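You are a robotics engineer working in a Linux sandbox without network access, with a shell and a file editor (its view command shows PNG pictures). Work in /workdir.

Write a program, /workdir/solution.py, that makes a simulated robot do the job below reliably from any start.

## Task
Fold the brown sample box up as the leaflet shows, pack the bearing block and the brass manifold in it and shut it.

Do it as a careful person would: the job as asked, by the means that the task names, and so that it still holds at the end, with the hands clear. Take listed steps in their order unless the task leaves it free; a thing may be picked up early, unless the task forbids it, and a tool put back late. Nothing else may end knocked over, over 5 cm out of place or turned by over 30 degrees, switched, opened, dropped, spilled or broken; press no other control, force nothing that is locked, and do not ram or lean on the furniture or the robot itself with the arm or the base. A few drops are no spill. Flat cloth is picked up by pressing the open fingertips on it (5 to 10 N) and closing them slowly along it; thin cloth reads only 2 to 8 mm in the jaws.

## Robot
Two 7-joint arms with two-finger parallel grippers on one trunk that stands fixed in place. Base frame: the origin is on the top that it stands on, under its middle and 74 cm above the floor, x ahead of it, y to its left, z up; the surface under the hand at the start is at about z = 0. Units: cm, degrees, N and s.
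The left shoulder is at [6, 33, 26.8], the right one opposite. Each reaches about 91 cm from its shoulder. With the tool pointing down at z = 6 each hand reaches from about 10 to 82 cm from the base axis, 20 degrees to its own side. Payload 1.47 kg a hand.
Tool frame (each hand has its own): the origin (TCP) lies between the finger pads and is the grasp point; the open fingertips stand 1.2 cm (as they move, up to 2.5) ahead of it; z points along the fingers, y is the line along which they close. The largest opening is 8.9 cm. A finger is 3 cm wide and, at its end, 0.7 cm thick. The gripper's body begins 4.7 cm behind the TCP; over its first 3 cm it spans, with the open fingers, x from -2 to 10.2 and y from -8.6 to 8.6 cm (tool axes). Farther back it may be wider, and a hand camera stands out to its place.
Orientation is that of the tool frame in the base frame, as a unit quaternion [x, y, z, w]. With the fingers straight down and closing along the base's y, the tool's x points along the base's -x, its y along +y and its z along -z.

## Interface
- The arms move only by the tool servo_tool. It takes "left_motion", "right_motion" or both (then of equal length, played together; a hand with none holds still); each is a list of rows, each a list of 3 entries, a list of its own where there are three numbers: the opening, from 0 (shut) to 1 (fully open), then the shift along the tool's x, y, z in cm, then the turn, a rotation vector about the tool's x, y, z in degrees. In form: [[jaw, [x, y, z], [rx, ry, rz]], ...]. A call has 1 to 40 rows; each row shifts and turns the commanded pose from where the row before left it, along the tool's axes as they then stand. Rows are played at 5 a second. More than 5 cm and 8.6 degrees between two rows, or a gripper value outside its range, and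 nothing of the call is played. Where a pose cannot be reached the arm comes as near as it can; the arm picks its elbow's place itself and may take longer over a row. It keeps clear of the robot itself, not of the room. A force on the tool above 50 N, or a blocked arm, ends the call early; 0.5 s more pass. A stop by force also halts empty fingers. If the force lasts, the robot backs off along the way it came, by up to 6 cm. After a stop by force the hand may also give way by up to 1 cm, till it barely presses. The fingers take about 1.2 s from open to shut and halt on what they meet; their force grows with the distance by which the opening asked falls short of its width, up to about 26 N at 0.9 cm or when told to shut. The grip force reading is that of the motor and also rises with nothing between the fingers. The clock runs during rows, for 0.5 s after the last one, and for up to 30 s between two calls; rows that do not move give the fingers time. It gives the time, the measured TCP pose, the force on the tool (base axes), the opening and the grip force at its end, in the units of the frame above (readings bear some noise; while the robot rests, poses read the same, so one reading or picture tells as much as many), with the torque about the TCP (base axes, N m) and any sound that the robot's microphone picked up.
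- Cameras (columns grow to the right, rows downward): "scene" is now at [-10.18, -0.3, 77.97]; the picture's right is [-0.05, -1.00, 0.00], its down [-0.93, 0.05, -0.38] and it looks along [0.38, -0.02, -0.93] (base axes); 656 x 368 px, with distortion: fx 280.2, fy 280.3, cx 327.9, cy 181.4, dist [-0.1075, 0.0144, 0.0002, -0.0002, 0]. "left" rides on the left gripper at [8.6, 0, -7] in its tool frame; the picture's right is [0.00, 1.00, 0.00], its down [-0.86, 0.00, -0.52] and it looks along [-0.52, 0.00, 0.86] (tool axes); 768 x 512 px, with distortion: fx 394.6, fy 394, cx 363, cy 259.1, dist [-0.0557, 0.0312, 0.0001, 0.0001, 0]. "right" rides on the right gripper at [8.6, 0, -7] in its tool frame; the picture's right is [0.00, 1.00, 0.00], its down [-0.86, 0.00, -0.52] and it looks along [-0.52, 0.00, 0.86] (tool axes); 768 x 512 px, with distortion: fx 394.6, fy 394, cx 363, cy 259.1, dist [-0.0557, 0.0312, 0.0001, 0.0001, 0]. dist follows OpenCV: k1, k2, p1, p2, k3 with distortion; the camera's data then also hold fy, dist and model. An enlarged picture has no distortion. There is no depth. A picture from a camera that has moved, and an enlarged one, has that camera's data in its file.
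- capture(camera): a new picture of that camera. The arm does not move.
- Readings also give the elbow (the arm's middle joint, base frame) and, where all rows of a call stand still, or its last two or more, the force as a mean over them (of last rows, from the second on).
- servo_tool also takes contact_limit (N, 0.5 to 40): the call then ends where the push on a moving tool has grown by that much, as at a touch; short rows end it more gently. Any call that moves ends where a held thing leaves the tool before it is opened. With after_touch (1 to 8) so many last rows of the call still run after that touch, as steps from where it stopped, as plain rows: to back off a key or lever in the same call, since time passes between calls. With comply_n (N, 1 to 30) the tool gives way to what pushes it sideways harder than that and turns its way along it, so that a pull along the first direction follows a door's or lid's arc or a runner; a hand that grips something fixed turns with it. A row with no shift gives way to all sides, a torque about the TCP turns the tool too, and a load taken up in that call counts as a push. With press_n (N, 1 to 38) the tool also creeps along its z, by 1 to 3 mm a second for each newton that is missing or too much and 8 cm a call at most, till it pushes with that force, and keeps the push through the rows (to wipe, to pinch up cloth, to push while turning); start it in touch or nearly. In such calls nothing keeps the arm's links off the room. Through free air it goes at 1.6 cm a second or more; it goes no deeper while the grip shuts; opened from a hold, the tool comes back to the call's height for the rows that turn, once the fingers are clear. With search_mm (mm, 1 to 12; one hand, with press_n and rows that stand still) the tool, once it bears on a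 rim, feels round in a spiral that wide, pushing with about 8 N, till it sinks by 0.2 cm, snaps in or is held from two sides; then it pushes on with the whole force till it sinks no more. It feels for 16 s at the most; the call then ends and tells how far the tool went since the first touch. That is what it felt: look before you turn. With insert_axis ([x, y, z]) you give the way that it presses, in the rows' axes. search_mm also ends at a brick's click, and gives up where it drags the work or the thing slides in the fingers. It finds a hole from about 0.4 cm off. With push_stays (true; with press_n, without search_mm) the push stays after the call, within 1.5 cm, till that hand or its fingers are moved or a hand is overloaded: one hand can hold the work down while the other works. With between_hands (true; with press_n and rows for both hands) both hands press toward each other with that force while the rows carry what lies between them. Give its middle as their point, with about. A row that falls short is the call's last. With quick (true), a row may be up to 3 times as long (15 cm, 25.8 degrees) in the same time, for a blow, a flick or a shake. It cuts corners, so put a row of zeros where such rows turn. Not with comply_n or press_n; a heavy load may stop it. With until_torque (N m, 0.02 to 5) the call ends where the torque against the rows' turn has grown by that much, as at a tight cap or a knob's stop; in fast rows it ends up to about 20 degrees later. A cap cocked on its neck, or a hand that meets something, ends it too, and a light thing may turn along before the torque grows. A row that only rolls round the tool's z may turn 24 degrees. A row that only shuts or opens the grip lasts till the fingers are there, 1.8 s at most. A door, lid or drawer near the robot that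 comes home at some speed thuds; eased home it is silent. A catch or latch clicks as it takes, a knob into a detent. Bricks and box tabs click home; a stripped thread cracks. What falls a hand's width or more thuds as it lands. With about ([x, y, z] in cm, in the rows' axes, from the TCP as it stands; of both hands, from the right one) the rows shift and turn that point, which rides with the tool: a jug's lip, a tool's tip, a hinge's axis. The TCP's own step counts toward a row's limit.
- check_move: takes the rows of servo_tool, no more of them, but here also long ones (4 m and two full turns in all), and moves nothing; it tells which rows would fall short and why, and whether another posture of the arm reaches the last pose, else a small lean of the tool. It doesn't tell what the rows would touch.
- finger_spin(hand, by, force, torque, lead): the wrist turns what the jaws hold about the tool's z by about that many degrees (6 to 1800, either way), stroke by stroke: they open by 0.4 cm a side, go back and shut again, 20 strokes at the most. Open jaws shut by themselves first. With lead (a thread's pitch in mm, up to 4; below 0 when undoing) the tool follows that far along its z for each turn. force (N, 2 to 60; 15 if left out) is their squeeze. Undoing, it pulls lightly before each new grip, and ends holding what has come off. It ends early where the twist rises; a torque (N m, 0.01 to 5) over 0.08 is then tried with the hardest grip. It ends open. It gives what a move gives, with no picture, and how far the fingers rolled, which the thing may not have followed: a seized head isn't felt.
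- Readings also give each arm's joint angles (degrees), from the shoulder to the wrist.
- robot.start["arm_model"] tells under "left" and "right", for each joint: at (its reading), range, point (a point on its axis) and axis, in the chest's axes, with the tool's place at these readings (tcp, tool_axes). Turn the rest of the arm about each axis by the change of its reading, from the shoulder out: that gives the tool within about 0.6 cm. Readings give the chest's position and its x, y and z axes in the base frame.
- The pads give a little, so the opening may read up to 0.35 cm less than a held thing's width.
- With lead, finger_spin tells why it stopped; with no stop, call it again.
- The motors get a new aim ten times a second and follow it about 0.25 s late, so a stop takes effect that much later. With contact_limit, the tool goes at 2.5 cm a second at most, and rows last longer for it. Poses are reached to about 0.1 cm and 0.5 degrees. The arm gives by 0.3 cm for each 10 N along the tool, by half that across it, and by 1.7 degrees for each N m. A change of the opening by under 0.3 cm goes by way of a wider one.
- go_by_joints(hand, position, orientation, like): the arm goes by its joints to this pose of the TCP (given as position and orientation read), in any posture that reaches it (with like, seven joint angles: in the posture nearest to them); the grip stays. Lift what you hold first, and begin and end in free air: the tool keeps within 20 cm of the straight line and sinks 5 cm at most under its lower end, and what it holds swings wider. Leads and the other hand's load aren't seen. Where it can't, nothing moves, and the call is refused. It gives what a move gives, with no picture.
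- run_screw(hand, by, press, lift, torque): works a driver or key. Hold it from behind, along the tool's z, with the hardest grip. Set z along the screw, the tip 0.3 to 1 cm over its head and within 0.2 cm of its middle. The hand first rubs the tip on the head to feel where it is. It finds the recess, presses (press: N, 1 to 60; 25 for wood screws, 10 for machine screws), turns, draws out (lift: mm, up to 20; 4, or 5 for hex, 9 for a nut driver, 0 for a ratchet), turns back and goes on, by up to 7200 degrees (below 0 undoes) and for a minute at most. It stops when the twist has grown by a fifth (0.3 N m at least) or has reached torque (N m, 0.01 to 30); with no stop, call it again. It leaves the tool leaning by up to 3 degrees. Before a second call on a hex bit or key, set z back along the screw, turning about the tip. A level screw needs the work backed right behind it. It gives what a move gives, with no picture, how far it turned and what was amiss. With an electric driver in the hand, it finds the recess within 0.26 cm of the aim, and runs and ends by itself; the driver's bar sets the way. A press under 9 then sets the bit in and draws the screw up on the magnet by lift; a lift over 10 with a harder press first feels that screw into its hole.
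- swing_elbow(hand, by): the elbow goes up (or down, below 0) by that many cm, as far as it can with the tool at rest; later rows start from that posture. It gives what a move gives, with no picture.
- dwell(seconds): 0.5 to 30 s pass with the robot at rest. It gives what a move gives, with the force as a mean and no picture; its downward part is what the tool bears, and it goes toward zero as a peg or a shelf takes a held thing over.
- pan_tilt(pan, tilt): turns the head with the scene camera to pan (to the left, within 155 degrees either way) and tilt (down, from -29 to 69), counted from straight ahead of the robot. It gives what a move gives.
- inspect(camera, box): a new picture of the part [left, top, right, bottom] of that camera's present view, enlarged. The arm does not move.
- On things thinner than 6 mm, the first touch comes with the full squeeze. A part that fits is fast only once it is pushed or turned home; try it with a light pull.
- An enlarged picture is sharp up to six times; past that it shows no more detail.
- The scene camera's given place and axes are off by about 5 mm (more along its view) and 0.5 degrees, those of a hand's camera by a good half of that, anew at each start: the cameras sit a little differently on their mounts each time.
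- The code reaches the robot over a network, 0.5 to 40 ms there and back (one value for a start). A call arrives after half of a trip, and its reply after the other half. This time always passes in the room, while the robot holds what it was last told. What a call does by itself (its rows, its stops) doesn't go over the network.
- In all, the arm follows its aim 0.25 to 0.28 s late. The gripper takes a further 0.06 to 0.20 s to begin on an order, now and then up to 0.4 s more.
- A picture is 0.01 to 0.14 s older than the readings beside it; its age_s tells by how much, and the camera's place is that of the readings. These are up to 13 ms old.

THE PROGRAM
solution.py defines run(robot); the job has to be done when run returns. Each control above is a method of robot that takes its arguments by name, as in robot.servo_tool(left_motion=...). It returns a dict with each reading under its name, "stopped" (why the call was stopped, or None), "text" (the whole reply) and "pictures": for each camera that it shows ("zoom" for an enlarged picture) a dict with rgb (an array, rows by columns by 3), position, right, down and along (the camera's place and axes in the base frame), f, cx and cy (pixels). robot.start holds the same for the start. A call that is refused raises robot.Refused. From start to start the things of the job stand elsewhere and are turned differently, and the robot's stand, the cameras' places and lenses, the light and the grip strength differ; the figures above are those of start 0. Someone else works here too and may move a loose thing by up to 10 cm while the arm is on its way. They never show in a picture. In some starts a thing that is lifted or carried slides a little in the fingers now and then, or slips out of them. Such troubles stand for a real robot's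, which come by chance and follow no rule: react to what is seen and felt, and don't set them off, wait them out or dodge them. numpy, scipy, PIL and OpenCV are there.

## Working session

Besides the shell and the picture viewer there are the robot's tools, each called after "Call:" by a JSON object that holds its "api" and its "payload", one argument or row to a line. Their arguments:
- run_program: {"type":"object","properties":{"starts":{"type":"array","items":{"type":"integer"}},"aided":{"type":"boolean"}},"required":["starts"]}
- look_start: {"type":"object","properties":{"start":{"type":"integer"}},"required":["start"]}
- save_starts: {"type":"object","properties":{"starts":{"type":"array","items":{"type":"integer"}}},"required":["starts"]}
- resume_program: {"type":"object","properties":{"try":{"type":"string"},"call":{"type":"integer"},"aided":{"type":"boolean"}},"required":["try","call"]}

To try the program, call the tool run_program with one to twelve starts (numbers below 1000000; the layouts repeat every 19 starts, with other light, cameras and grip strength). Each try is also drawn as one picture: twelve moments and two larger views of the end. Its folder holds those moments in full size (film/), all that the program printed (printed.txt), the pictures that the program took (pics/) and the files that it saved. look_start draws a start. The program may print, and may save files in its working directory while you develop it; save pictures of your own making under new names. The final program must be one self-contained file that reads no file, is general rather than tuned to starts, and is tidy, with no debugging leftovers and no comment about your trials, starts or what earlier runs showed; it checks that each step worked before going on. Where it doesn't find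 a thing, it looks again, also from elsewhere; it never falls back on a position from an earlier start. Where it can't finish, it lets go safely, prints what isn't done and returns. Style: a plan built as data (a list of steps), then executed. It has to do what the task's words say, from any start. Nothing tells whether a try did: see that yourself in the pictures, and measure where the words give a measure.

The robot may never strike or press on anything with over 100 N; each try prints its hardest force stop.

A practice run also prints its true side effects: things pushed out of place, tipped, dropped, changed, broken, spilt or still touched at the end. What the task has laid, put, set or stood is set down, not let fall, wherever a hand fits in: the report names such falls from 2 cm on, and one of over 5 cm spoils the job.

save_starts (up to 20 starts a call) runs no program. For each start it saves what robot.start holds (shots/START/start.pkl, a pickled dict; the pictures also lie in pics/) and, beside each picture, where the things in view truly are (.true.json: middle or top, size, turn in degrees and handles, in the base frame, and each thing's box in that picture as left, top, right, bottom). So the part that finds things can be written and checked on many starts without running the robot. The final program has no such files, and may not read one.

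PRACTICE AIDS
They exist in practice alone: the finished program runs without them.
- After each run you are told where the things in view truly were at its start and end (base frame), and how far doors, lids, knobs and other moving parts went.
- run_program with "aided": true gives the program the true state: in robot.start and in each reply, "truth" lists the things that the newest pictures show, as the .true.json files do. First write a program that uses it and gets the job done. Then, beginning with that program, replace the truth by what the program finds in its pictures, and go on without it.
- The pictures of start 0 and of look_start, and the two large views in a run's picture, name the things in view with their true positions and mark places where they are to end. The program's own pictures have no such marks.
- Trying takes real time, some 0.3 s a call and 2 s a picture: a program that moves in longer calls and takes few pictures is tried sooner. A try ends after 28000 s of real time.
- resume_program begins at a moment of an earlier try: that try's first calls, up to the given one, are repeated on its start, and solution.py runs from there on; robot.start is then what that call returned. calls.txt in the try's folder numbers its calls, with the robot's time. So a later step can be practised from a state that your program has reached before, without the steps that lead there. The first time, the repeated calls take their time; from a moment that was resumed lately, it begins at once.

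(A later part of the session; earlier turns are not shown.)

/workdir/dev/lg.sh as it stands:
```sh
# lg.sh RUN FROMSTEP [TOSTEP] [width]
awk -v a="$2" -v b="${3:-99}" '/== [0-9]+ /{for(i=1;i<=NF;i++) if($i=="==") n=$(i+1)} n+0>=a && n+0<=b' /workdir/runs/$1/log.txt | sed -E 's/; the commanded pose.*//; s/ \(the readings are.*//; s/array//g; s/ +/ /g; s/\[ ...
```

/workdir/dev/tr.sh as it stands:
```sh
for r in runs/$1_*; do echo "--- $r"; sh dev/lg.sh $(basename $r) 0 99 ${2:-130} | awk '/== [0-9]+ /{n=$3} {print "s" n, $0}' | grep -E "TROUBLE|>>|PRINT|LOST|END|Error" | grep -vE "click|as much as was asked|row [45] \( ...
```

Call:
{"api": "run_program", "payload": {
  "starts": [22,23,34,48,19,32,44,45],
  "aided": true
}}

```text
start 22: the program ran to its end; ended at 1079 s after 599 calls; force stops 0; side effects: none; picture: runs/086_start22/film.png
truly, at the start (base frame, cm): brown sample box middle [-0.3, -15.6, 0.2], turned 2.0 degrees; bearing block middle [51.2, -35.3, 0.9], turned 7.0 degrees; brown sample box inside top [-0.3, -15.4, 0.3], turned 2.0 degrees; brass manifold middle [23.5, 31.8, 0.9], turned -161.0 degrees; leaflet middle [33.6, -1.9, 13.3], turned -84.0 degrees; stapler arm middle [34.5, -35.9, 4.1], turned to -0.0 degrees (shut 0.0, open 9.0); stapler middle [34.5, -36.0, 1.6], turned 77.0 degrees
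truly, at the end (base frame, cm): brown sample box middle [13.8, -16.9, 0.2], turned 2.0 degrees; brown sample box inside top [13.8, -16.7, 0.3], turned 2.0 degrees; stapler arm middle [34.5, -35.9, 4.1], turned to -0.0 degrees (shut 0.0, open 9.0)
truly, parts that move: stapler arm turns from 0 (shut) to 9 (open) degrees: -0 at the start, -0 to -0 on the way, -0 at the end; brown sample box right lid wing turns from 90 (shut) to 0 (open) degrees: 0 at the start, 0 to 156.4 on the way, 92.2 at the end; brown sample box lid flap turns from 90 (shut) to 0 (open) degrees: 0 at the start, 0 to 113.5 on the way, 87.7 at the end; brown sample box right back ear turns from 90 (shut) to 0 (open) degrees: 0 at the start, -13 to 148.7 on the way, 89.5 at the end; brown sample box lid turns from 90 (shut) to 0 (open) degrees: 0 at the start, -0.7 to 92 on the way, 92 at the end; brown sample box right side turns from 90 (shut) to 0 (open) degrees: -0 at the start, -0.1 to 141 on the way, 90.1 at the end; brown sample box back wall turns from 90 (shut) to 0 (open) degrees: -0 at the start, -0 to 90.5 on the way, 87.7 at the end; brown sample box left lid wing turns from 90 (shut) to 0 (open) degrees: 0 at the start, 0 to 156.6 on the way, 92.1 at the end

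start 23: the program ran to its end; ended at 1140 s after 639 calls; force stops 0; side effects: none; picture: runs/086_start23/film.png
truly, at the start (base frame, cm): brown sample box middle [3.3, -16.3, 0.2], turned -6.0 degrees; bearing block middle [53.3, -41.4, 0.9], turned -67.0 degrees; brown sample box inside top [3.4, -16.1, 0.3], turned -6.0 degrees; brass manifold middle [23.4, 36.6, 0.9], turned -153.0 degrees; leaflet middle [34.7, 4.6, 13.3], turned -87.0 degrees; stapler arm middle [34.5, -35.9, 4.1], turned to -0.0 degrees (shut 0.0, open 9.0); stapler middle [34.5, -36.0, 1.6], turned 77.0 degrees; brown sample box right lid wing middle [15.8, 4.2, 0.2], turned to 0.0 degrees (shut 90.0, open 0.0); brown sample box right back ear middle [15.8, -6.8, 0.2], turned to 0.0 degrees (shut 90.0, open 0.0); brown sample box right front ear middle [13.6, -28.2, 0.2], turned to -0.0 degrees (shut 90.0, open 0.0)
truly, at the end (base frame, cm): brown sample box middle [14.0, -16.8, 0.2], turned 0.0 degrees; brown sample box inside top [14.0, -16.6, 0.3], turned 0.0 degrees; stapler arm middle [34.5, -35.9, 4.1], turned to -0.0 degrees (shut 0.0, open 9.0)
truly, parts that move: stapler arm turns from 0 (shut) to 9 (open) degrees: -0 at the start, -0 to -0 on the way, -0 at the end; brown sample box right lid wing turns from 90 (shut) to 0 (open) degrees: 0 at the start, 0 to 156.8 on the way, 91.9 at the end; brown sample box right back ear turns from 90 (shut) to 0 (open) degrees: 0 at the start, -24.1 to 148.5 on the way, 89.5 at the end; brown sample box right front ear turns from 90 (shut) to 0 (open) degrees: -0 at the start, -24.2 to 147.7 on the way, 89.6 at the end; brown sample box lid flap turns from 90 (shut) to 0 (open) degrees: 0 at the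 start, 0 to 114.9 on the way, 87.6 at the end; brown sample box lid turns from 90 (shut) to 0 (open) degrees: 0 at the start, -0.7 to 92.1 on the way, 92.1 at the end; brown sample box left lid wing turns from 90 (shut) to 0 (open) degrees: 0 at the start, 0 to 154.2 on the way, 89.4 at the end; brown sample box back wall turns from 90 (shut) to 0 (open) degrees: -0 at the start, -0.1 to 90.5 on the way, 87.7 at the end

start 34: the program ran to its end; ended at 1078 s after 616 calls; force stops 2, the hardest at 50 N; side effects: none; picture: runs/086_start34/film.png
truly, at the start (base frame, cm): brown sample box middle [3.9, -17.5, 0.2], turned -9.0 degrees; bearing block middle [45.3, -34.5, 0.9], turned 95.0 degrees; brown sample box inside top [3.9, -17.3, 0.3], turned -9.0 degrees; brass manifold middle [25.2, 30.1, 0.9], turned -142.0 degrees; leaflet middle [35.3, -2.0, 13.3], turned -90.0 degrees; stapler arm middle [34.5, -35.9, 4.1], turned to -0.0 degrees (shut 0.0, open 9.0); stapler middle [34.5, -36.0, 1.6], turned 77.0 degrees; brown sample box right lid wing middle [17.6, 2.2, 0.2], turned to 0.0 degrees (shut 90.0, open 0.0); brown sample box right back ear middle [16.9, -8.7, 0.2], turned to 0.0 degrees (shut 90.0, open 0.0); brown sample box right front ear middle [13.4, -30.0, 0.2], turned to -0.0 degrees (shut 90.0, open 0.0)
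truly, at the end (base frame, cm): brown sample box middle [13.9, -16.5, 0.2], turned 1.0 degrees; brown sample box inside top [13.9, -16.3, 0.3], turned 1.0 degrees; stapler arm middle [34.5, -35.9, 4.1], turned to -0.0 degrees (shut 0.0, open 9.0)
truly, parts that move: stapler arm turns from 0 (shut) to 9 (open) degrees: -0 at the start, -0 to -0 on the way, -0 at the end; brown sample box right lid wing turns from 90 (shut) to 0 (open) degrees: 0 at the start, 0 to 156.6 on the way, 92.1 at the end; brown sample box right back ear turns from 90 (shut) to 0 (open) degrees: 0 at the start, -19.3 to 147 on the way, 89.5 at the end; brown sample box right front ear turns from 90 (shut) to 0 (open) degrees: -0 at the start, -19.4 to 148.4 on the way, 89.6 at the end; brown sample box lid flap turns from 90 (shut) to 0 (open) degrees: 0 at the start, 0 to 112.3 on the way, 87.5 at the end; brown sample box lid turns from 90 (shut) to 0 (open) degrees: 0 at the start, -0.6 to 92.2 on the way, 92.2 at the end; brown sample box left lid wing turns from 90 (shut) to 0 (open) degrees: 0 at the start, 0 to 155.2 on the way, 91.2 at the end; brown sample box back wall turns from 90 (shut) to 0 (open) degrees: -0 at the start, -0.1 to 90.5 on the way, 87.7 at the end

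start 48: the program ran to its end; ended at 1035 s after 566 calls; force stops 2, the hardest at 50 N; side effects: none; picture: runs/086_start48/film.png
truly, at the start (base frame, cm): brown sample box middle [15.3, -13.6, 0.2], turned 2.0 degrees; bearing block middle [59.3, -10.3, 0.9], turned 134.0 degrees; brown sample box inside top [15.3, -13.4, 0.3], turned 2.0 degrees; brass manifold middle [30.4, 34.0, 0.9], turned 74.0 degrees; stapler arm middle [39.5, -30.9, 4.1], turned to -0.0 degrees (shut 0.0, open 9.0); stapler middle [39.5, -31.0, 1.6], turned 77.0 degrees; brown sample box right front ear middle [27.1, -23.9, 0.2], turned to -0.0 degrees (shut 90.0, open 0.0); leaflet middle [41.2, 0.6, 13.3], turned -95.0 degrees; brown sample box right side middle [26.7, -13.1, 0.2], turned to -0.0 degrees (shut 90.0, open 0.0); brown sample box inner wall middle [16.0, -30.6, 0.2], turned to -0.0 degrees (shut 90.0, open 0.0); brown sample box wall top middle [15.9, -27.6, 0.2], turned to -0.0 degrees (shut 90.0, open 0.0); brown sample box front wall middle [15.7, -24.5, 0.2], turned to -0.0 degrees (shut 90.0, open 0.0); notebook middle [50.0, 51.0, 0.7], turned -82.0 degrees; brown sample box right back ear middle [26.2, -2.4, 0.2], turned to 0.0 degrees (shut 90.0, open 0.0)
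truly, at the end (base frame, cm): brown sample box middle [17.9, -16.1, 0.2], turned 1.0 degrees; stapler arm middle [39.7, -31.2, 4.1], turned to -0.0 degrees (shut 0.0, open 9.0)
truly, parts that move: stapler arm turns from 0 (shut) to 9 (open) degrees: -0 at the start, -0 to -0 on the way, -0 at the end; brown sample box right front ear turns from 90 (shut) to 0 (open) degrees: -0 at the start, -17.3 to 147.6 on the way, 89.6 at the end; brown sample box right side turns from 90 (shut) to 0 (open) degrees: -0 at the start, -0 to 142.5 on the way, 90 at the end; brown sample box inner wall turns from 90 (shut) to 0 (open) degrees: -0 at the start, -0 to 106.5 on the way, 93.8 at the end; brown sample box wall top turns from 90 (shut) to 0 (open) degrees: -0 at the start, -0 to 98.3 on the way, 85.4 at the end; brown sample box front wall turns from 90 (shut) to 0 (open) degrees: -0 at the start, -0.1 to 93.2 on the way, 89.5 at the end; brown sample box right back ear turns from 90 (shut) to 0 (open) degrees: 0 at the start, -17.2 to 147.5 on the way, 89.5 at the end; brown sample box right lid wing turns from 90 (shut) to 0 (open) degrees: 0 at the start, 0 to 155.5 on the way, 91.5 at the end

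start 19: the program ran to its end; ended at 1043 s after 559 calls; force stops 0; side effects: none; picture: runs/086_start19/film.png
truly, at the start (base frame, cm): brown sample box middle [4.8, 15.9, 0.2], turned 2.0 degrees; bearing block middle [50.9, -12.7, 0.9], turned 148.0 degrees; brown sample box inside top [4.8, 16.0, 0.3], turned 2.0 degrees; brass manifold middle [23.6, 24.3, 0.9], turned 85.0 degrees; leaflet middle [39.2, 28.6, 13.3], turned -89.0 degrees; stapler arm middle [34.5, -10.9, 4.1], turned to -0.0 degrees (shut 0.0, open 9.0); stapler middle [34.5, -11.0, 1.6], turned 77.0 degrees; brown sample box right front ear middle [16.6, 5.6, 0.2], turned to -0.0 degrees (shut 90.0, open 0.0); brown sample box right side middle [16.2, 16.3, 0.2], turned to -0.0 degrees (shut 90.0, open 0.0); notebook middle [45.0, 71.0, 0.7], turned -82.0 degrees; brown sample box right lid wing middle [14.3, 37.9, 0.2], turned to 0.0 degrees (shut 90.0, open 0.0); brown sample box right back ear middle [15.8, 27.1, 0.2], turned to 0.0 degrees (shut 90.0, open 0.0); brown sample box front wall middle [5.2, 5.0, 0.2], turned to -0.0 degrees (shut 90.0, open 0.0); brown sample box wall top middle [5.4, 1.9, 0.2], turned to -0.0 degrees (shut 90.0, open 0.0); brown sample box inner wall middle [5.5, -1.2, 0.2], turned to -0.0 degrees (shut 90.0, open 0.0)
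truly, at the end (base frame, cm): brown sample box middle [15.9, -15.6, 0.2], turned 1.0 degrees; brown sample box inside top [15.9, -15.4, 0.3], turned 1.0 degrees; leaflet middle [39.1, 28.5, 13.3], turned -89.0 degrees
truly, parts that move: stapler arm turns from 0 (shut) to 9 (open) degrees: -0 at the start, -0 to -0 on the way, -0 at the end; brown sample box right front ear turns from 90 (shut) to 0 (open) degrees: -0 at the start, -23.5 to 148.7 on the way, 89.6 at the end; brown sample box right side turns from 90 (shut) to 0 (open) degrees: -0 at the start, -0 to 144.8 on the way, 90 at the end; brown sample box right lid wing turns from 90 (shut) to 0 (open) degrees: 0 at the start, 0 to 157.2 on the way, 93 at the end; brown sample box right back ear turns from 90 (shut) to 0 (open) degrees: 0 at the start, -23.5 to 146.6 on the way, 89.5 at the end; brown sample box front wall turns from 90 (shut) to 0 (open) degrees: -0 at the start, -0.1 to 91.5 on the way, 89.5 at the end; brown sample box wall top turns from 90 (shut) to 0 (open) degrees: -0 at the start, -0.7 to 96.9 on the way, 84.2 at the end; brown sample box inner wall turns from 90 (shut) to 0 (open) degrees: -0 at the start, -0 to 110.2 on the way, 95 at the end

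start 32: the program ran to its end; ended at 989 s after 528 calls; force stops 0; side effects: none; picture: runs/086_start32/film.png
truly, at the start (base frame, cm): brown sample box middle [15.6, -2.5, 0.2], turned 7.0 degrees; bearing block middle [56.1, -35.2, 0.9], turned -60.0 degrees; brown sample box inside top [15.6, -2.4, 0.3], turned 7.0 degrees; brass manifold middle [26.1, 29.0, 0.9], turned -147.0 degrees; leaflet middle [44.9, 3.0, 13.3], turned -92.0 degrees; stapler arm middle [39.5, -30.9, 4.1], turned to -0.0 degrees (shut 0.0, open 9.0); stapler middle [39.5, -31.0, 1.6], turned 77.0 degrees; brown sample box right back ear middle [25.6, 9.5, 0.2], turned to 0.0 degrees (shut 90.0, open 0.0); brown sample box right front ear middle [28.2, -11.8, 0.2], turned to -0.0 degrees (shut 90.0, open 0.0); brown sample box right side middle [26.9, -1.1, 0.2], turned to -0.0 degrees (shut 90.0, open 0.0); brown sample box right lid wing middle [23.1, 20.2, 0.2], turned to 0.0 degrees (shut 90.0, open 0.0); brown sample box inner wall middle [17.7, -19.5, 0.2], turned to -0.0 degrees (shut 90.0, open 0.0); brown sample box wall top middle [17.3, -16.5, 0.2], turned to -0.0 degrees (shut 90.0, open 0.0); brown sample box front wall middle [16.9, -13.4, 0.2], turned to -0.0 degrees (shut 90.0, open 0.0); brown sample box back wall middle [14.2, 8.3, 0.2], turned to -0.0 degrees (shut 90.0, open 0.0); brown sample box lid middle [12.9, 18.6, 0.2], turned to 0.0 degrees (shut 90.0, open 0.0)
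truly, at the end (base frame, cm): brown sample box middle [24.0, -16.0, 0.2], turned 0.0 degrees; brown sample box wall top middle [24.0, -23.9, 5.7], turned to 82.4 degrees (shut 90.0, open 0.0); stapler arm middle [39.6, -31.1, 4.1], turned to -0.0 degrees (shut 0.0, open 9.0)
truly, parts that move: stapler arm turns from 0 (shut) to 9 (open) degrees: -0 at the start, -0 to -0 on the way, -0 at the end; brown sample box right back ear turns from 90 (shut) to 0 (open) degrees: 0 at the start, -19.2 to 147.5 on the way, 89.5 at the end; brown sample box right front ear turns from 90 (shut) to 0 (open) degrees: -0 at the start, -19.2 to 146.1 on the way, 89.6 at the end; brown sample box right side turns from 90 (shut) to 0 (open) degrees: -0 at the start, -0 to 143.2 on the way, 90.1 at the end; brown sample box right lid wing turns from 90 (shut) to 0 (open) degrees: 0 at the start, 0 to 155.5 on the way, 91.9 at the end; brown sample box inner wall turns from 90 (shut) to 0 (open) degrees: -0 at the start, -0 to 109.3 on the way, 96.8 at the end; brown sample box wall top turns from 90 (shut) to 0 (open) degrees: -0 at the start, -0 to 98.3 on the way, 82.4 at the end; brown sample box front wall turns from 90 (shut) to 0 (open) degrees: -0 at the start, -0.1 to 93.5 on the way, 89.5 at the end

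start 44: the program ran to its end; ended at 1046 s after 570 calls; force stops 1, the hardest at 50 N; side effects: none; picture: runs/086_start44/film.png
truly, at the start (base frame, cm): brown sample box middle [24.7, 29.7, 0.2], turned -36.0 degrees; bearing block middle [36.7, -20.9, 0.9], turned 55.0 degrees; brown sample box inside top [24.8, 29.8, 0.3], turned -36.0 degrees; brass manifold middle [58.8, 42.0, 0.9], turned -41.0 degrees; leaflet middle [46.1, 9.1, 13.3], turned -133.0 degrees; brown sample box lid middle [37.1, 47.0, 0.2], turned to 0.0 degrees (shut 90.0, open 0.0); brown sample box lid flap middle [42.9, 55.1, 0.2], turned to 0.0 degrees (shut 90.0, open 0.0); brown sample box right lid wing middle [45.7, 41.3, 0.2], turned to 0.0 degrees (shut 90.0, open 0.0); brown sample box right front ear middle [27.8, 14.3, 0.2], turned to -0.0 degrees (shut 90.0, open 0.0); brown sample box left lid wing middle [28.9, 53.3, 0.2], turned to 0.0 degrees (shut 90.0, open 0.0); brown sample box back wall middle [31.1, 38.6, 0.2], turned to -0.0 degrees (shut 90.0, open 0.0); brown sample box right side middle [34.0, 23.0, 0.2], turned to -0.0 degrees (shut 90.0, open 0.0); brown sample box right back ear middle [40.3, 31.8, 0.2], turned to 0.0 degrees (shut 90.0, open 0.0); stapler arm middle [20.3, -14.4, 4.1], turned to -0.0 degrees (shut 0.0, open 9.0); stapler middle [20.2, -14.5, 1.6], turned 32.0 degrees; brown sample box front wall middle [18.4, 20.8, 0.2], turned to -0.0 degrees (shut 90.0, open 0.0)
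truly, at the end (base frame, cm): brown sample box middle [-0.2, -16.9, 0.2], turned 1.0 degrees; brown sample box inside top [-0.2, -16.7, 0.3], turned 1.0 degrees; brown sample box right side middle [8.4, -16.7, 2.9], turned to 90.0 degrees (shut 90.0, open 0.0); brown sample box lid middle [-0.2, -16.2, 5.7], turned to 92.2 degrees (shut 90.0, open 0.0); brown sample box wall top middle [-0.1, -24.8, 5.7], turned to 82.3 degrees (shut 90.0, open 0.0); brown sample box back wall middle [-0.4, -8.6, 2.9], turned to 87.7 degrees (shut 90.0, open 0.0); brown sample box inner wall middle [-0.1, -24.4, 3.0], turned to 96.9 degrees (shut 90.0, open 0.0); brown sample box front wall middle [0.0, -25.1, 2.9], turned to 89.5 degrees (shut 90.0, open 0.0); brown sample box left lid wing middle [-8.4, -16.7, 3.5], turned to 90.1 degrees (shut 90.0, open 0.0); brown sample box left side middle [-8.9, -17.1, 2.9], turned to 89.3 degrees (shut 90.0, open 0.0)
truly, parts that move: brown sample box lid turns from 90 (shut) to 0 (open) degrees: 0 at the start, -0.7 to 92.2 on the way, 92.2 at the end; brown sample box lid flap turns from 90 (shut) to 0 (open) degrees: 0 at the start, 0 to 113.2 on the way, 87.6 at the end; brown sample box right lid wing turns from 90 (shut) to 0 (open) degrees: 0 at the start, 0 to 157.5 on the way, 92.6 at the end; brown sample box right front ear turns from 90 (shut) to 0 (open) degrees: -0 at the start, -19.8 to 147.1 on the way, 89.6 at the end; brown sample box left lid wing turns from 90 (shut) to 0 (open) degrees: 0 at the start, 0 to 153.8 on the way, 90.1 at the end; brown sample box back wall turns from 90 (shut) to 0 (open) degrees: -0 at the start, -0 to 90.5 on the way, 87.7 at the end; brown sample box right side turns from 90 (shut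) to 0 (open) degrees: -0 at the start, -0 to 143.5 on the way, 90 at the end; brown sample box right back ear turns from 90 (shut) to 0 (open) degrees: 0 at the start, -19.8 to 148 on the way, 89.5 at the end

start 45: the program ran to its end; ended at 1040 s after 551 calls; force stops 0; side effects: none; picture: runs/086_start45/film.png
truly, at the start (base frame, cm): brown sample box middle [23.6, 26.1, 0.2], turned -63.0 degrees; bearing block middle [25.4, -23.1, 0.9], turned -111.0 degrees; brown sample box inside top [23.7, 26.2, 0.3], turned -63.0 degrees; brass manifold middle [55.4, 48.3, 0.9], turned -168.0 degrees; leaflet middle [49.4, 8.5, 13.3], turned -134.0 degrees; brown sample box left lid wing middle [38.1, 45.2, 0.2], turned to 0.0 degrees (shut 90.0, open 0.0); brown sample box lid middle [42.5, 35.9, 0.2], turned to 0.0 degrees (shut 90.0, open 0.0); brown sample box left back ear middle [27.9, 41.2, 0.2], turned to 0.0 degrees (shut 90.0, open 0.0); brown sample box lid flap middle [51.3, 40.4, 0.2], turned to 0.0 degrees (shut 90.0, open 0.0); brown sample box back wall middle [33.3, 31.1, 0.2], turned to -0.0 degrees (shut 90.0, open 0.0); brown sample box right back ear middle [38.4, 20.9, 0.2], turned to 0.0 degrees (shut 90.0, open 0.0); brown sample box right lid wing middle [47.5, 26.8, 0.2], turned to 0.0 degrees (shut 90.0, open 0.0); brown sample box right side middle [28.8, 15.9, 0.2], turned to -0.0 degrees (shut 90.0, open 0.0); brown sample box left side middle [18.3, 36.2, 0.2], turned to -0.0 degrees (shut 90.0, open 0.0); stapler arm middle [20.3, -14.4, 4.1], turned to -0.0 degrees (shut 0.0, open 9.0); stapler middle [20.2, -14.5, 1.6], turned 32.0 degrees
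truly, at the end (base frame, cm): brown sample box middle [18.0, 4.5, 0.2], turned 1.0 degrees; brown sample box inside top [18.0, 4.6, 0.3], turned 1.0 degrees
truly, parts that move: brown sample box left lid wing turns from 90 (shut) to 0 (open) degrees: 0 at the start, 0 to 154.6 on the way, 91 at the end; brown sample box lid turns from 90 (shut) to 0 (open) degrees: 0 at the start, -0.7 to 92.1 on the way, 92 at the end; brown sample box left back ear turns from 90 (shut) to 0 (open) degrees: 0 at the start, -20.6 to 149 on the way, 89.5 at the end; brown sample box lid flap turns from 90 (shut) to 0 (open) degrees: 0 at the start, 0 to 114.7 on the way, 87.7 at the end; brown sample box back wall turns from 90 (shut) to 0 (open) degrees: -0 at the start, -0.1 to 90.5 on the way, 87.7 at the end; brown sample box right back ear turns from 90 (shut) to 0 (open) degrees: 0 at the start, -24.4 to 146.5 on the way, 89.5 at the end; brown sample box right lid wing turns from 90 (shut) to 0 (open) degrees: 0 at the start, 0 to 159.9 on the way, 93.9 at the end; brown sample box right side turns from 90 (shut) to 0 (open) degrees: -0 at the start, -0.1 to 145.1 on the way, 89.8 at the end
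```

```bash
cd /workdir; sh dev/tr.sh 086; for r in runs/086*; do echo $r; grep -h 'creased\|curled\|seat\|click' $r/log.txt | cut -c1-90; done | head -70
```

```text
--- runs/086_start19
s25  1043 PRINT The box is folded, packed and shut.
s25  1043 END call 559 real 1593
--- runs/086_start22
s24  1055 TROUBLE the leaflet did not go along
s25  1079 PRINT The box is folded, packed and shut.
s25  1079 END call 599 real 1717
--- runs/086_start23
s22  969 >> right hand out of reach, approached as far as the arm can: row 1 (row 1: the arm would meet the robot's body; short by 0.6
s22  969 TROUBLE a pose was out of reach
s22  1016 >> right hand out of reach, approached as far as the arm can: row 1 (row 1: the arm would meet the robot's body; short by 0.
s22  1016 TROUBLE a pose was out of reach
s25  1140 PRINT The box is folded, packed and shut.
s25  1140 END call 639 real 1820
--- runs/086_start32
s2  88 TROUBLE the manifold is not in the fingers
s25  989 PRINT The box is folded, packed and shut.
s25  989 END call 528 real 1496
--- runs/086_start34
s2  65 >> stopped in row 9 (left hand): the held thing left the tool
s2  65 TROUBLE what was held slipped from the fingers
s3  113 >> stopped in row 20 (right hand): F passed its limit at 50 N
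s3  124 >> stopped in row 30 (right hand): F passed its limit at 50 N
s25  1078 PRINT The box is folded, packed and shut.
s25  1078 END call 616 real 1720
--- runs/086_start44
s21  915 TROUBLE the manifold is not in the fingers
s23  1040 >> left hand out of reach, approached as far as the arm can: row 5 (row 5: the arm would meet the other arm; short by 3.7 cm
s23  1040 TROUBLE a pose was out of reach
s23  1041 >> left hand out of reach, approached as far as the arm can: row 1 (row 1: the arm would meet the other arm; short by 2.8 cm
s23  1042 >> left hand out of reach, approached as far as the arm can: row 1 (row 1: the arm would meet the other arm; short by 4.5 cm
s23  1044 >> left hand out of reach, approached as far as the arm can: row 1 (row 1: the arm would meet the other arm; short by 4.5 cm
s23  1044 TROUBLE a pose was out of reach
s23  1044 >> left hand out of reach, approached as far as the arm can: row 1 (row 1: the arm would meet the other arm; short by 2.8 cm
s23  1045 >> left hand out of reach, approached as far as the arm can: row 1 (row 1: the arm would meet the other arm; short by 4.3 cm
s23  1045 TROUBLE go_by_joints was refused: it found no way there; nothing moved
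s23  1046 >> left hand out of reach, approached as far as the arm can: row 1 (row 1: the arm would meet the other arm; short by 3.1 cm
s23  1046 PRINT Not done: push the box aside; put back what was moved; take the hands away.
s23  1046 END call 570 real 1689
--- runs/086_start45
s21  837 >> left hand out of reach, approached as far as the arm can: row 5 (row 5: the arm is stretched; short by 1.5 cm and 0.0 degr
s21  839 >> left hand out of reach, approached as far as the arm can: row 1 (row 1: the arm is stretched; short by 1.4 cm and 0.0 degr
s25  1040 PRINT The box is folded, packed and shut.
s25  1040 END call 551 real 1630
--- runs/086_start48
s3  153 >> stopped in row 9 (right hand): F passed its limit at 50 N
s3  168 >> stopped in row 21 (right hand): F passed its limit at 50 N
s22  936 >> stopped in row 3 (left hand): the held thing left the tool
s25  1035 PRINT The box is folded, packed and shut.
s25  1035 END call 566 real 1552
runs/086_start19
  534    creased r tip [ 0.13 -5.96  6.22] err [0.12 0.14 0.22] F [-1 -2  6] w 0.02 [ 40 -
  537    creased r tip [ 0.21 -6.47  5.29] err [0.2  0.51 0.69] F [-5  3 14] w 0.02 [ 40 -
  541    creased r tip [ 0.32 -6.25  5.05] err [0.31 0.53 0.75] F [-4  2 16] w 0.02 [ 40 -
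  552    curled r tip [ 0.09 -4.61  2.  ] err [0.08 0.18 0.1 ] F [1 3 3] w 0.02 [ 41  -5  
  558 == 14 click the tabs home  call 310  real 941
  585    >> heard: click, click
  585    seat r tip [ 0.14 -7.68  1.22] err [0.13 0.22 0.58] F [-2 -4 13] w 0.92 [ 42  -6 
runs/086_start22
  564    creased r tip [ 0.04 -6.02  6.19] err [0.03 0.08 0.19] F [-1 -4  7] w 0.02 [ 39 -
  568    creased r tip [ 0.15 -6.29  6.12] err [0.14 0.67 1.52] F [-12   1  32] w 0.02 [ 3
  572    creased r tip [ 0.14 -6.82  5.55] err [0.13 0.46 0.95] F [-8 -1 22] w 0.02 [ 39 -
  576    creased r tip [ 0.12 -7.27  5.66] err [0.11 0.32 1.06] F [-8 -5 26] w 0.02 [ 38 -
  580    creased r tip [ 0.19 -7.02  5.61] err [0.18 0.36 1.31] F [-10  -5  32] w 0.02 [ 3
  590    curled r tip [ 0.1  -4.53  2.11] err [0.08 0.26 0.21] F [0 3 4] w 0.02 [ 39  -5  
  596 == 14 click the tabs home  call 339  real 1035
  625    >> heard: click, click
  625    seat r tip [ 0.19 -7.74  1.26] err [0.17 0.15 0.62] F [-3 -2 18] w 0.96 [ 41  -5 
runs/086_start23
  550    creased r tip [ 0.08 -5.92  6.2 ] err [0.09 0.17 0.2 ] F [ 1 -3  4] w 0.01 [ 40 -
  554    creased r tip [ 0.13 -6.48  5.34] err [0.13 0.49 0.74] F [-6  0 18] w 0.01 [ 40 -
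  558    creased r tip [ 0.27 -6.16  4.99] err [0.25 0.6  0.69] F [-2  1 15] w 0.01 [ 40 -
  568    curled r tip [ 0.08 -4.53  2.02] err [0.08 0.26 0.12] F [1 2 3] w 0.01 [ 40  -5  
  574 == 14 click the tabs home  call 331  real 982
  600    >> heard: click, click
  600    seat r tip [ 0.11 -7.74  1.1 ] err [0.1  0.16 0.46] F [ 0 -6 15] w 0.98 [ 42  -6 
runs/086_start32
  471    creased r tip [ 0.03 -6.    6.26] err [0.03 0.1  0.26] F [ 0 -3  6] w 0.0 [ 36 -1
  475    creased r tip [ 0.12 -6.55  5.41] err [0.1  0.43 0.81] F [-5  1 17] w 0.0 [ 36 -1
  479    creased r tip [ 0.13 -7.04  5.62] err [0.12 0.25 1.02] F [-8 -4 25] w 0.0 [ 36 -1
  483    creased r tip [ 0.09 -7.47  5.68] err [0.08 0.12 1.08] F [-7 -4 26] w 0.0 [ 36 -1
  487    creased r tip [ 0.12 -7.29  5.66] err [0.12 0.11 1.36] F [-10 -11  36] w 0.0 [ 36
  498    curled r tip [ 0.1  -4.58  2.11] err [0.08 0.21 0.21] F [0 2 4] w 0.0 [ 36  -5  1
  504 == 14 click the tabs home  call 267  real 838
  530    >> heard: click, click
  530    seat r tip [ 0.18 -7.69  1.43] err [0.16 0.2  0.79] F [-4 -4 21] w 0.96 [ 39  -6 
runs/086_start34
  587    creased r tip [ 0.01 -5.96  6.21] err [0.01 0.14 0.21] F [ 0 -3  6] w 0.01 [ 39 -
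  591    creased r tip [ 0.07 -6.53  5.38] err [0.06 0.45 0.78] F [-5  1 17] w 0.01 [ 39 -
  594    creased r tip [ 0.22 -6.26  5.02] err [0.2  0.5  0.72] F [-4  2 17] w 0.01 [ 39 -
  605    curled r tip [ 0.07 -4.52  2.  ] err [0.06 0.27 0.1 ] F [1 3 4] w 0.01 [ 39  -6  
  611 == 14 click the tabs home  call 360  real 1033
  638    >> heard: click, click
  638    seat r tip [ 0.15 -7.64  1.38] err [0.13 0.25 0.74] F [-5 -2 18] w 0.96 [ 42  -6 
runs/086_start44
  553    creased r tip [ 0.04 -6.    6.22] err [0.04 0.1  0.22] F [ 0 -4  6] w 0.0 [ 41 -1
  557    creased r tip [ 0.11 -6.18  5.89] err [0.11 0.78 1.29] F [-14   4  28] w 0.0 [ 42
  561    creased r tip [ 0.13 -6.81  5.53] err [0.13 0.47 0.93] F [-8 -1 23] w 0.0 [ 41 -1
  565    creased r tip [ 0.18 -7.3   5.69] err [0.17 0.29 1.09] F [-8 -5 26] w 0.0 [ 40 -1
  569    creased r tip [ 0.2  -6.82  5.57] err [0.2  0.55 1.27] F [-9 -2 30] w 0.0 [ 41 -1
  580    curled r tip [ 0.19 -4.46  2.11] err [0.18 0.33 0.21] F [0 3 4] w 0.0 [ 41  -6  1
  586 == 14 click the tabs home  call 317  real 1018
  612    >> heard: click, click | stopped in row 9 (right hand): the force on the tool pas
  612    seat r tip [ 0.11 -7.72  1.6 ] err [0. 0. 0.] F [-10  -5  31] w 0.95 [ 43  -7   5
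runs/086_start45
  530    creased r tip [-0.01 -5.99  6.25] err [-0.01  0.1   0.25] F [ 0 -4  5] w 0.0 [ 38
  533    creased r tip [ 0.12 -6.47  5.33] err [0.11 0.5  0.73] F [-6  2 16] w 0.0 [ 38 -1
  537    creased r tip [ 0.22 -6.26  5.08] err [0.21 0.51 0.78] F [-3  2 16] w 0.0 [ 38 -1
  548    curled r tip [ 0.07 -4.56  2.08] err [0.06 0.23 0.18] F [0 3 3] w 0.0 [ 38  -5  1
  554 == 14 click the tabs home  call 294  real 948
  582    >> heard: click, click
  582    seat r tip [ 0.15 -7.68  1.2 ] err [0.14 0.2  0.56] F [-4 -1 16] w 0.89 [ 41  -5 
runs/086_start48
  525    creased r tip [ 0.03 -6.02  6.17] err [0.03 0.08 0.17] F [ 0 -5  6] w 0.01 [ 40 -
  528    creased r tip [ 0.16 -6.46  5.34] err [0.16 0.51 0.74] F [-6  1 15] w 0.01 [ 40 -
  532    creased r tip [ 0.31 -6.14  5.13] err [0.29 0.62 0.83] F [-2  0 18] w 0.01 [ 40 -
  542    curled r tip [ 0.12 -4.38  2.08] err [0.11 0.4  0.18] F [0 2 4] w 0.01 [ 40  -5  
  549 == 14 click the tabs home  call 307  real 907
  575    >> heard: click, click
  575    seat r tip [ 0.27 -7.59  1.25] err [0.25 0.3  0.61] F [-2 -4 16] w 0.96 [ 40  -6 
```

View /workdir/runs/086_start44/film.png

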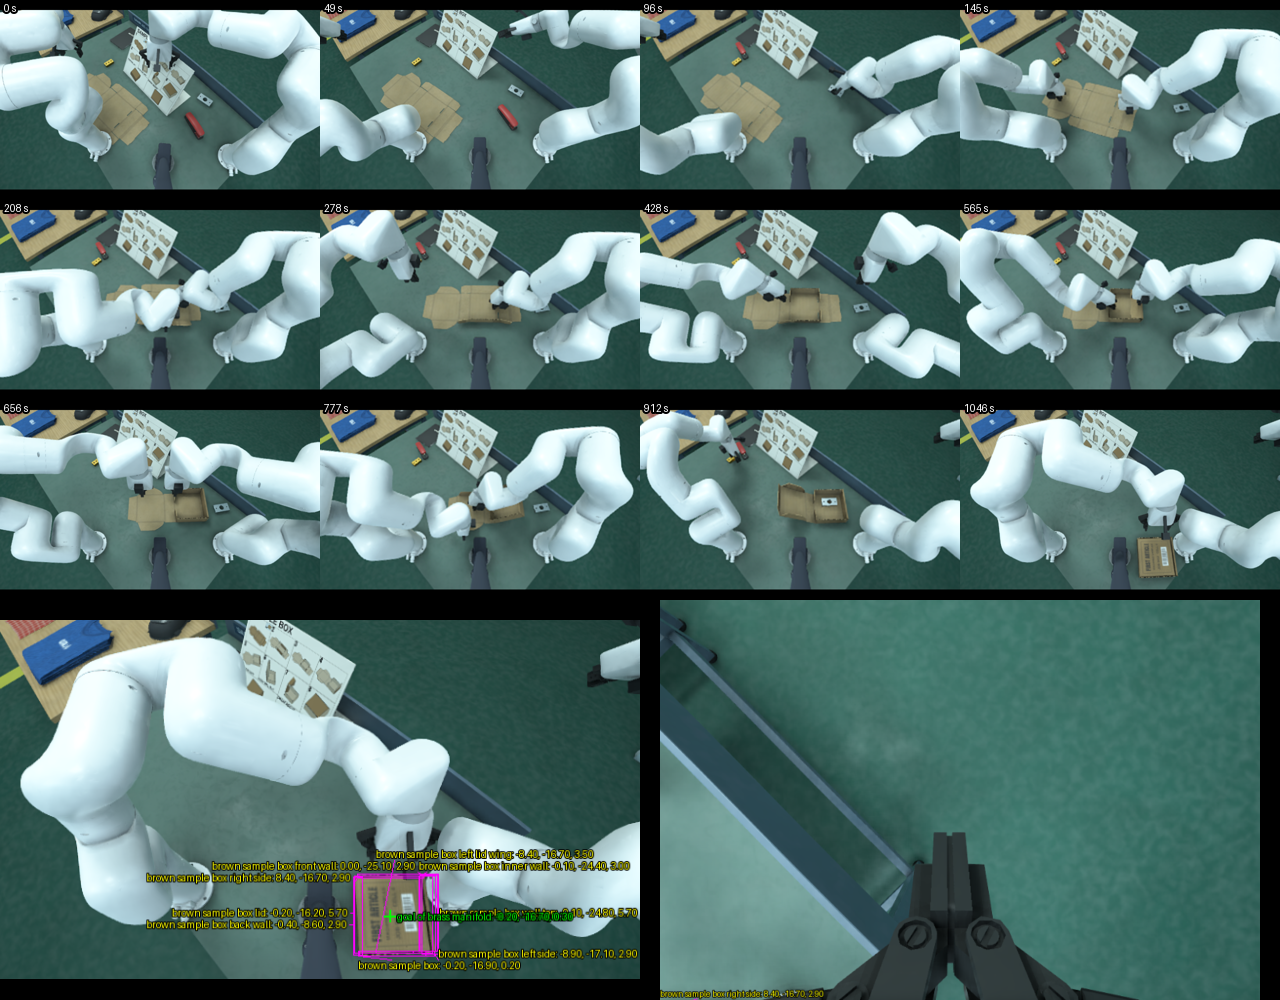

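```bash
cd /workdir; grep -h "click, click |" runs/086_start44/log.txt; sh dev/lg.sh 086_start44 21 24 170 | grep -v 'bear \|elbow' | cut -c1-170 | head -50; echo; sh dev/lg.sh 086_start23 22 23 220 | grep -v 'bear \|elbow' | head -40
```

```text
  612    >> heard: click, click | stopped in row 9 (right hand): the force on the tool passed its limit at 50 N (the readings are from after the stop); the commanded pose is now the measured one
 899 == 21 pack the manifold call 486 real 1458
 910 <103> manifold (58.9 41.8 -41.6) err 0.10 -0.22 -0.6 sh 1.00
 910 carry manifold 0 left [22.68 -16.14 91.56] [11, 11, 11, 11, 6, 6, 6, 6, 6, 6, 6, 6, 6, 15, 15, 15, 15, 15, 15, 15, 15, 15, 11, 11, 11, 11, 11, 11, 11, 11, 11, 11, 11
 915 TROUBLE the manifold is not in the fingers
 915 l tip [34.45 56.9 0.21] err [0.18 -0.03 -0.04] F [0 0 0] w 0.03 [-32 32 24 112 -20 40 -37]
 915 r tip [14.1 -42.27 37.49] err [-0.09 0.08 0.03] F [0 0 0] w 0.01 [-30 -29 -12 126 17 60 -48]
 922 <106> manifold (63.7 50.4 -38.8) err -0.36 -0.03 -0.8 
 928 <107> manifold (64.3 50.3 -38.5) err 0.19 -0.12 -0.5 sh 1.00
 928 carry manifold 0 left [22.68 -16.14 91.56] [6, 6, 6, 11, 11, 11, 11, 6, 6, 6, 6, 6, 6, 6, 6, 6, 15, 15, 15, 15, 15, 15, 15, 15, 15, 11, 11, 11, 11, 11, 11, 11, 11, 1
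 948 >> stopped in row 20 (left hand): F changed by as much as was asked
 948 set l tip [22.56 -16.22 0.75] err [0. 0. 0.] F [0 0 -1] w 3.19 [48 29 25 116 -19 38 176]
 950 <108> manifold (22.7 -16.6 91.3) err 0.06 0.08 0.3 sh 1.00
 950 == 22 shut the box call 514 real 1520
 959 <110> box (26.2 -16.2 1.6) err -0.01 -0.26 -0.4 l=-2 sh 1.00
 959 <110> box (26.2 -16.2 1.6) err -0.01 -0.26 -0.4 sh 1.00
 978 swung l tip [0.92 2.44 8.56] err [-0.08 -0.03 0.01] F [1 1 2] w 0.0 [130 20 -66 133 60 30 19]
 978 swung r tip [1.21 -11.03 3.71] err [0.21 -0.05 -0.16] F [0 0 0] w 0.01 [-10 -12 -12 168 46 54 -61]
 985 [111r] fl=58 l=63 b=90 fbe=90 nbe=90
 989 tucked l tip [0.95 4.08 5.67] err [-0.04 0.09 0.] F [0 1 0] w 8.88 [120 17 -54 138 93 24 -15]
 989 tucked r tip [1.01 -6.62 6.52] err [0.01 -0.04 0.05] F [0 -2 1] w 0.01 [-1 -39 13 176 40 47 -21]
 989 [113r] fl=113 l=71 b=85
 992 lowered l tip [1.03 4.02 5.18] err [0.02 0.08 0.3] F [0 3 7] w 8.65 [123 21 -58 135 70 26 10]
 992 lowered r tip [0.97 -7.08 6.41] err [-0.04 -0.08 -0.11] F [0 -4 -2] w 0.01 [-4 -37 9 176 42 48 -29]
 993 >> stopped in row 4 (left hand): the held thing left the tool
 994 [115r] l=80 fl=94 b=87
 999 pressed l tip [1.09 3.95 4.96] err [0.09 -0.01 0.09] F [0 0 0] w 8.53 [123 22 -58 135 69 27 11]
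 999 pressed r tip [1. -4.97 5.98] err [-0. -0.08 0.06] F [0 0 1] w 0.01 [1 -37 18 176 45 45 -20]
 1013 by joints left [156. 53. -134. 122. 56. 93. 17.] [44. -39. 1. 127. 0. 92. 136.]
 1019 [117l] fl=88 l=92
 1019 <118> box (26.2 -16.2 1.1) err -0.03 0.06 0.1 b=100 fl=88 l=95 sh 1.00
 1019 <118> box (26.2 -16.2 1.2) err -0.03 0.07 0.2 sh 1.00
 1019 == 23 push the box aside call 556 real 1648
 1019 push left [0. -16. 1.16] [-0.97 -0.02 0.26] [-0.26 -0.01 -0.97]
 1024 by joints left [40. -39. 3. 127. 2. 92. 134.] [50. 41. 1. 33. 12. 114. -124.]
 1040 >> left hand out of reach, approached as far as the arm can: row 5 (row 5: the arm would meet the other arm; short by 3.7 cm and 0.0 degrees)
 1040 TROUBLE a pose was out of reach
 1040 l tip [-16.02 0.72 12.02] err [0. 0. 0.] F [0 1 0] w 8.87 [66 12 13 118 15 54 -109]
 1040 r tip [14.43 -42.06 37.37] err [-0.07 0. -0.09] F [0 0 0] w 0.01 [-20 -31 -21 126 10 59 -43]
 1041 >> left hand out of reach, approached as far as the arm can: row 1 (row 1: the arm would meet the other arm; short by 2.8 cm and 0.0 degrees)
 1041 push left [0. -16. 1.16] [-0.97 -0.02 0.26] [-0.26 -0.01 -0.97]
 1042 >> left hand out of reach, approached as far as the arm can: row 1 (row 1: the arm would meet the other arm; short by 4.5 cm and 0.0 degrees)
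 1044 >> left hand out of reach, approached as far as the arm can: row 1 (row 1: the arm would meet the other arm; short by 4.5 cm and 0.0 degrees)
 1044 TROUBLE a pose was out of reach
 1044 l tip [-15.9 0.7 12.24] err [0. 0. 0.] F [0 0 1] w 8.87 [66 12 13 117 15 55 -109]
 1044 r tip [14.43 -42.07 37.37] err [-0.07 -0.01 -0.09] F [0 0 0] w 0.01 [-20 -31 -21 126 10 59 -43]
 1044 >> left hand out of reach, approached as far as the arm can: row 1 (row 1: the arm would meet the other arm; short by 2.8 cm and 0.0 degrees)
 1044 push left [0. -16. 1.16] [-0.97 -0.02 0.26] [-0.26 -0.01 -0.97]
 1045 >> left hand out of reach, approached as far as the arm can: row 1 (row 1: the arm would meet the other arm; short by 4.3 cm and 0.0 degrees)
 1045 TROUBLE go_by_joints was refused: it found no way there; nothing moved
 1045 l tip [-15.9 0.7 12.36] err [0. 0. 0.] F [1 1 0] w 8.87 [66 12 13 117 15 55 -109]

 921 == 22 shut the box call 517 real 1453
 934 by joints left [-75. -10. 143. 83. 6. 88. 159.] [46. -40. 1. 128. 1. 92. 137.]
 938 <130> box (24.4 -16.5 0.5) err 0.02 -0.23 -0.5 b=32 l=-4 sh 1.00
 938 <130> box (24.4 -16.5 0.5) err 0.02 -0.23 -0.5 sh 1.00
 956 swung l tip [1. 2.49 8.61] err [-0.01 0.02 0.06] F [-1 1 1] w 0.0 [175 -20 -113 138 -26 16 82]
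 956 swung r tip [1. -11.04 3.97] err [0. -0.05 0.1] F [1 0 0] w 0.0 [-10 -18 -17 173 41 53 -59]
 964 [131r] fl=55 l=64 b=90 fbe=90 nbe=90
 968 tucked l tip [1.01 4.07 5.56] err [0.01 0.07 -0.11] F [0 2 0] w 8.91 [175 -28 -125 140 -79 -1 121]
 968 tucked r tip [1.12 -6.61 6.58] err [0.11 -0.03 0.11] F [0 -2 1] w 0.0 [-13 -50 28 178 50 58 -26]
 968 [133r] fl=114 l=71 b=85
 969 >> right hand out of reach, approached as far as the arm can: row 1 (row 1: the arm would meet the robot's body; short by 0.6 cm and 5.0 degrees)
 969 TROUBLE a pose was out of reach
 969 l tip [1.02 3.98 5.61] err [0. 0. 0.] F [0 2 1] w 8.91 [173 -29 -122 140 -76 2 118]
 969 r tip [1.12 -6.62 6.55] err [0. 0. 0.] F [-1 -2 -1] w 0.0 [-13 -50 28 178 50 58 -26]
 986 [135l] fl=64 l=38 b=47
 986 [136r] fbe=87
 986 <136> box (24.4 -16.6 0.7) err -0.02 -0.13 -0.3 b=42 l=46 sh 0.99
 986 <136> box (24.4 -16.6 0.7) err -0.02 -0.13 -0.3 sh 0.99
 1004 swung l tip [0.95 2.42 8.59] err [-0.04 -0.06 0.04] F [-1 0 0] w 0.0 [115 11 -47 135 46 22 30]
 1004 swung r tip [1.15 -10.95 3.86] err [0.14 0.03 -0.01] F [0 1 0] w 0.0 [-20 -17 -5 172 45 55 -62]
 1011 [137r] l=65 b=90 fbe=90 fw=91
 1015 tucked l tip [1.06 4.1 5.63] err [0.08 0.1 -0.04] F [0 2 0] w 8.88 [105 12 -36 139 92 17 -16]
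 1015 tucked r tip [1. -6.68 6.55] err [0. -0.1 0.08] F [0 -2 0] w 0.0 [8 -47 1 181 29 47 -12]
 1015 [139r] fl=112 l=70 b=86
 1016 >> right hand out of reach, approached as far as the arm can: row 1 (row 1: the arm would meet the robot's body; short by 0.5 cm and 4.0 degrees)
 1016 TROUBLE a pose was out of reach
 1016 l tip [1.08 4.02 5.65] err [0. 0. 0.] F [0 2 2] w 8.93 [105 12 -36 138 88 17 -12]
 1016 r tip [0.99 -6.71 6.52] err [0. 0. 0.] F [1 -2 -2] w 0.0 [7 -47 1 181 29 47 -13]
 1030 [141l] fl=66 l=38 b=46
 1030 <142> box (24.4 -16.7 0.5) err 0.00 -0.12 -0.5 sh 1.00
 1030 <142> box (24.4 -16.7 0.5) err 0.00 -0.12 -0.5 sh 1.00
 1047 swung l tip [0.96 2.43 8.55] err [-0.04 -0.04 -0.] F [0 1 1] w 0.0 [175 -21 -113 137 -28 17 84]
 1047 swung r tip [0.88 -10.92 3.9] err [-0.14 0.06 0.03] F [1 1 1] w 0.0 [11 -24 -43 174 29 48 -51]
 1055 [143r] l=64 b=90 ng=89
 1059 tucked l tip [0.99 4.07 5.66] err [-0.01 0.08 -0.01] F [0 0 0] w 8.87 [175 -28 -125 139 -79 -1 121]
 1059 tucked r tip [1.1 -6.58 6.52] err [0.09 -0. 0.05] F [0 -2 1] w 0.0 [12 -48 -6 181 22 45 -8]
 1059 [145r] fl=114 l=71 b=85
 1061 lowered l tip [0.98 4.01 5.21] err [-0.02 0.09 0.33] F [0 2 6] w 8.76 [169 -37 -111 137 -65 21 108]
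 1061 lowered r tip [1.07 -6.98 6.43] err [0.06 0. -0.1] F [0 -3 -2] w 0.0 [9 -46 -10 181 25 46 -16]
 1062 >> stopped in row 4 (left hand): the held thing left the tool
```

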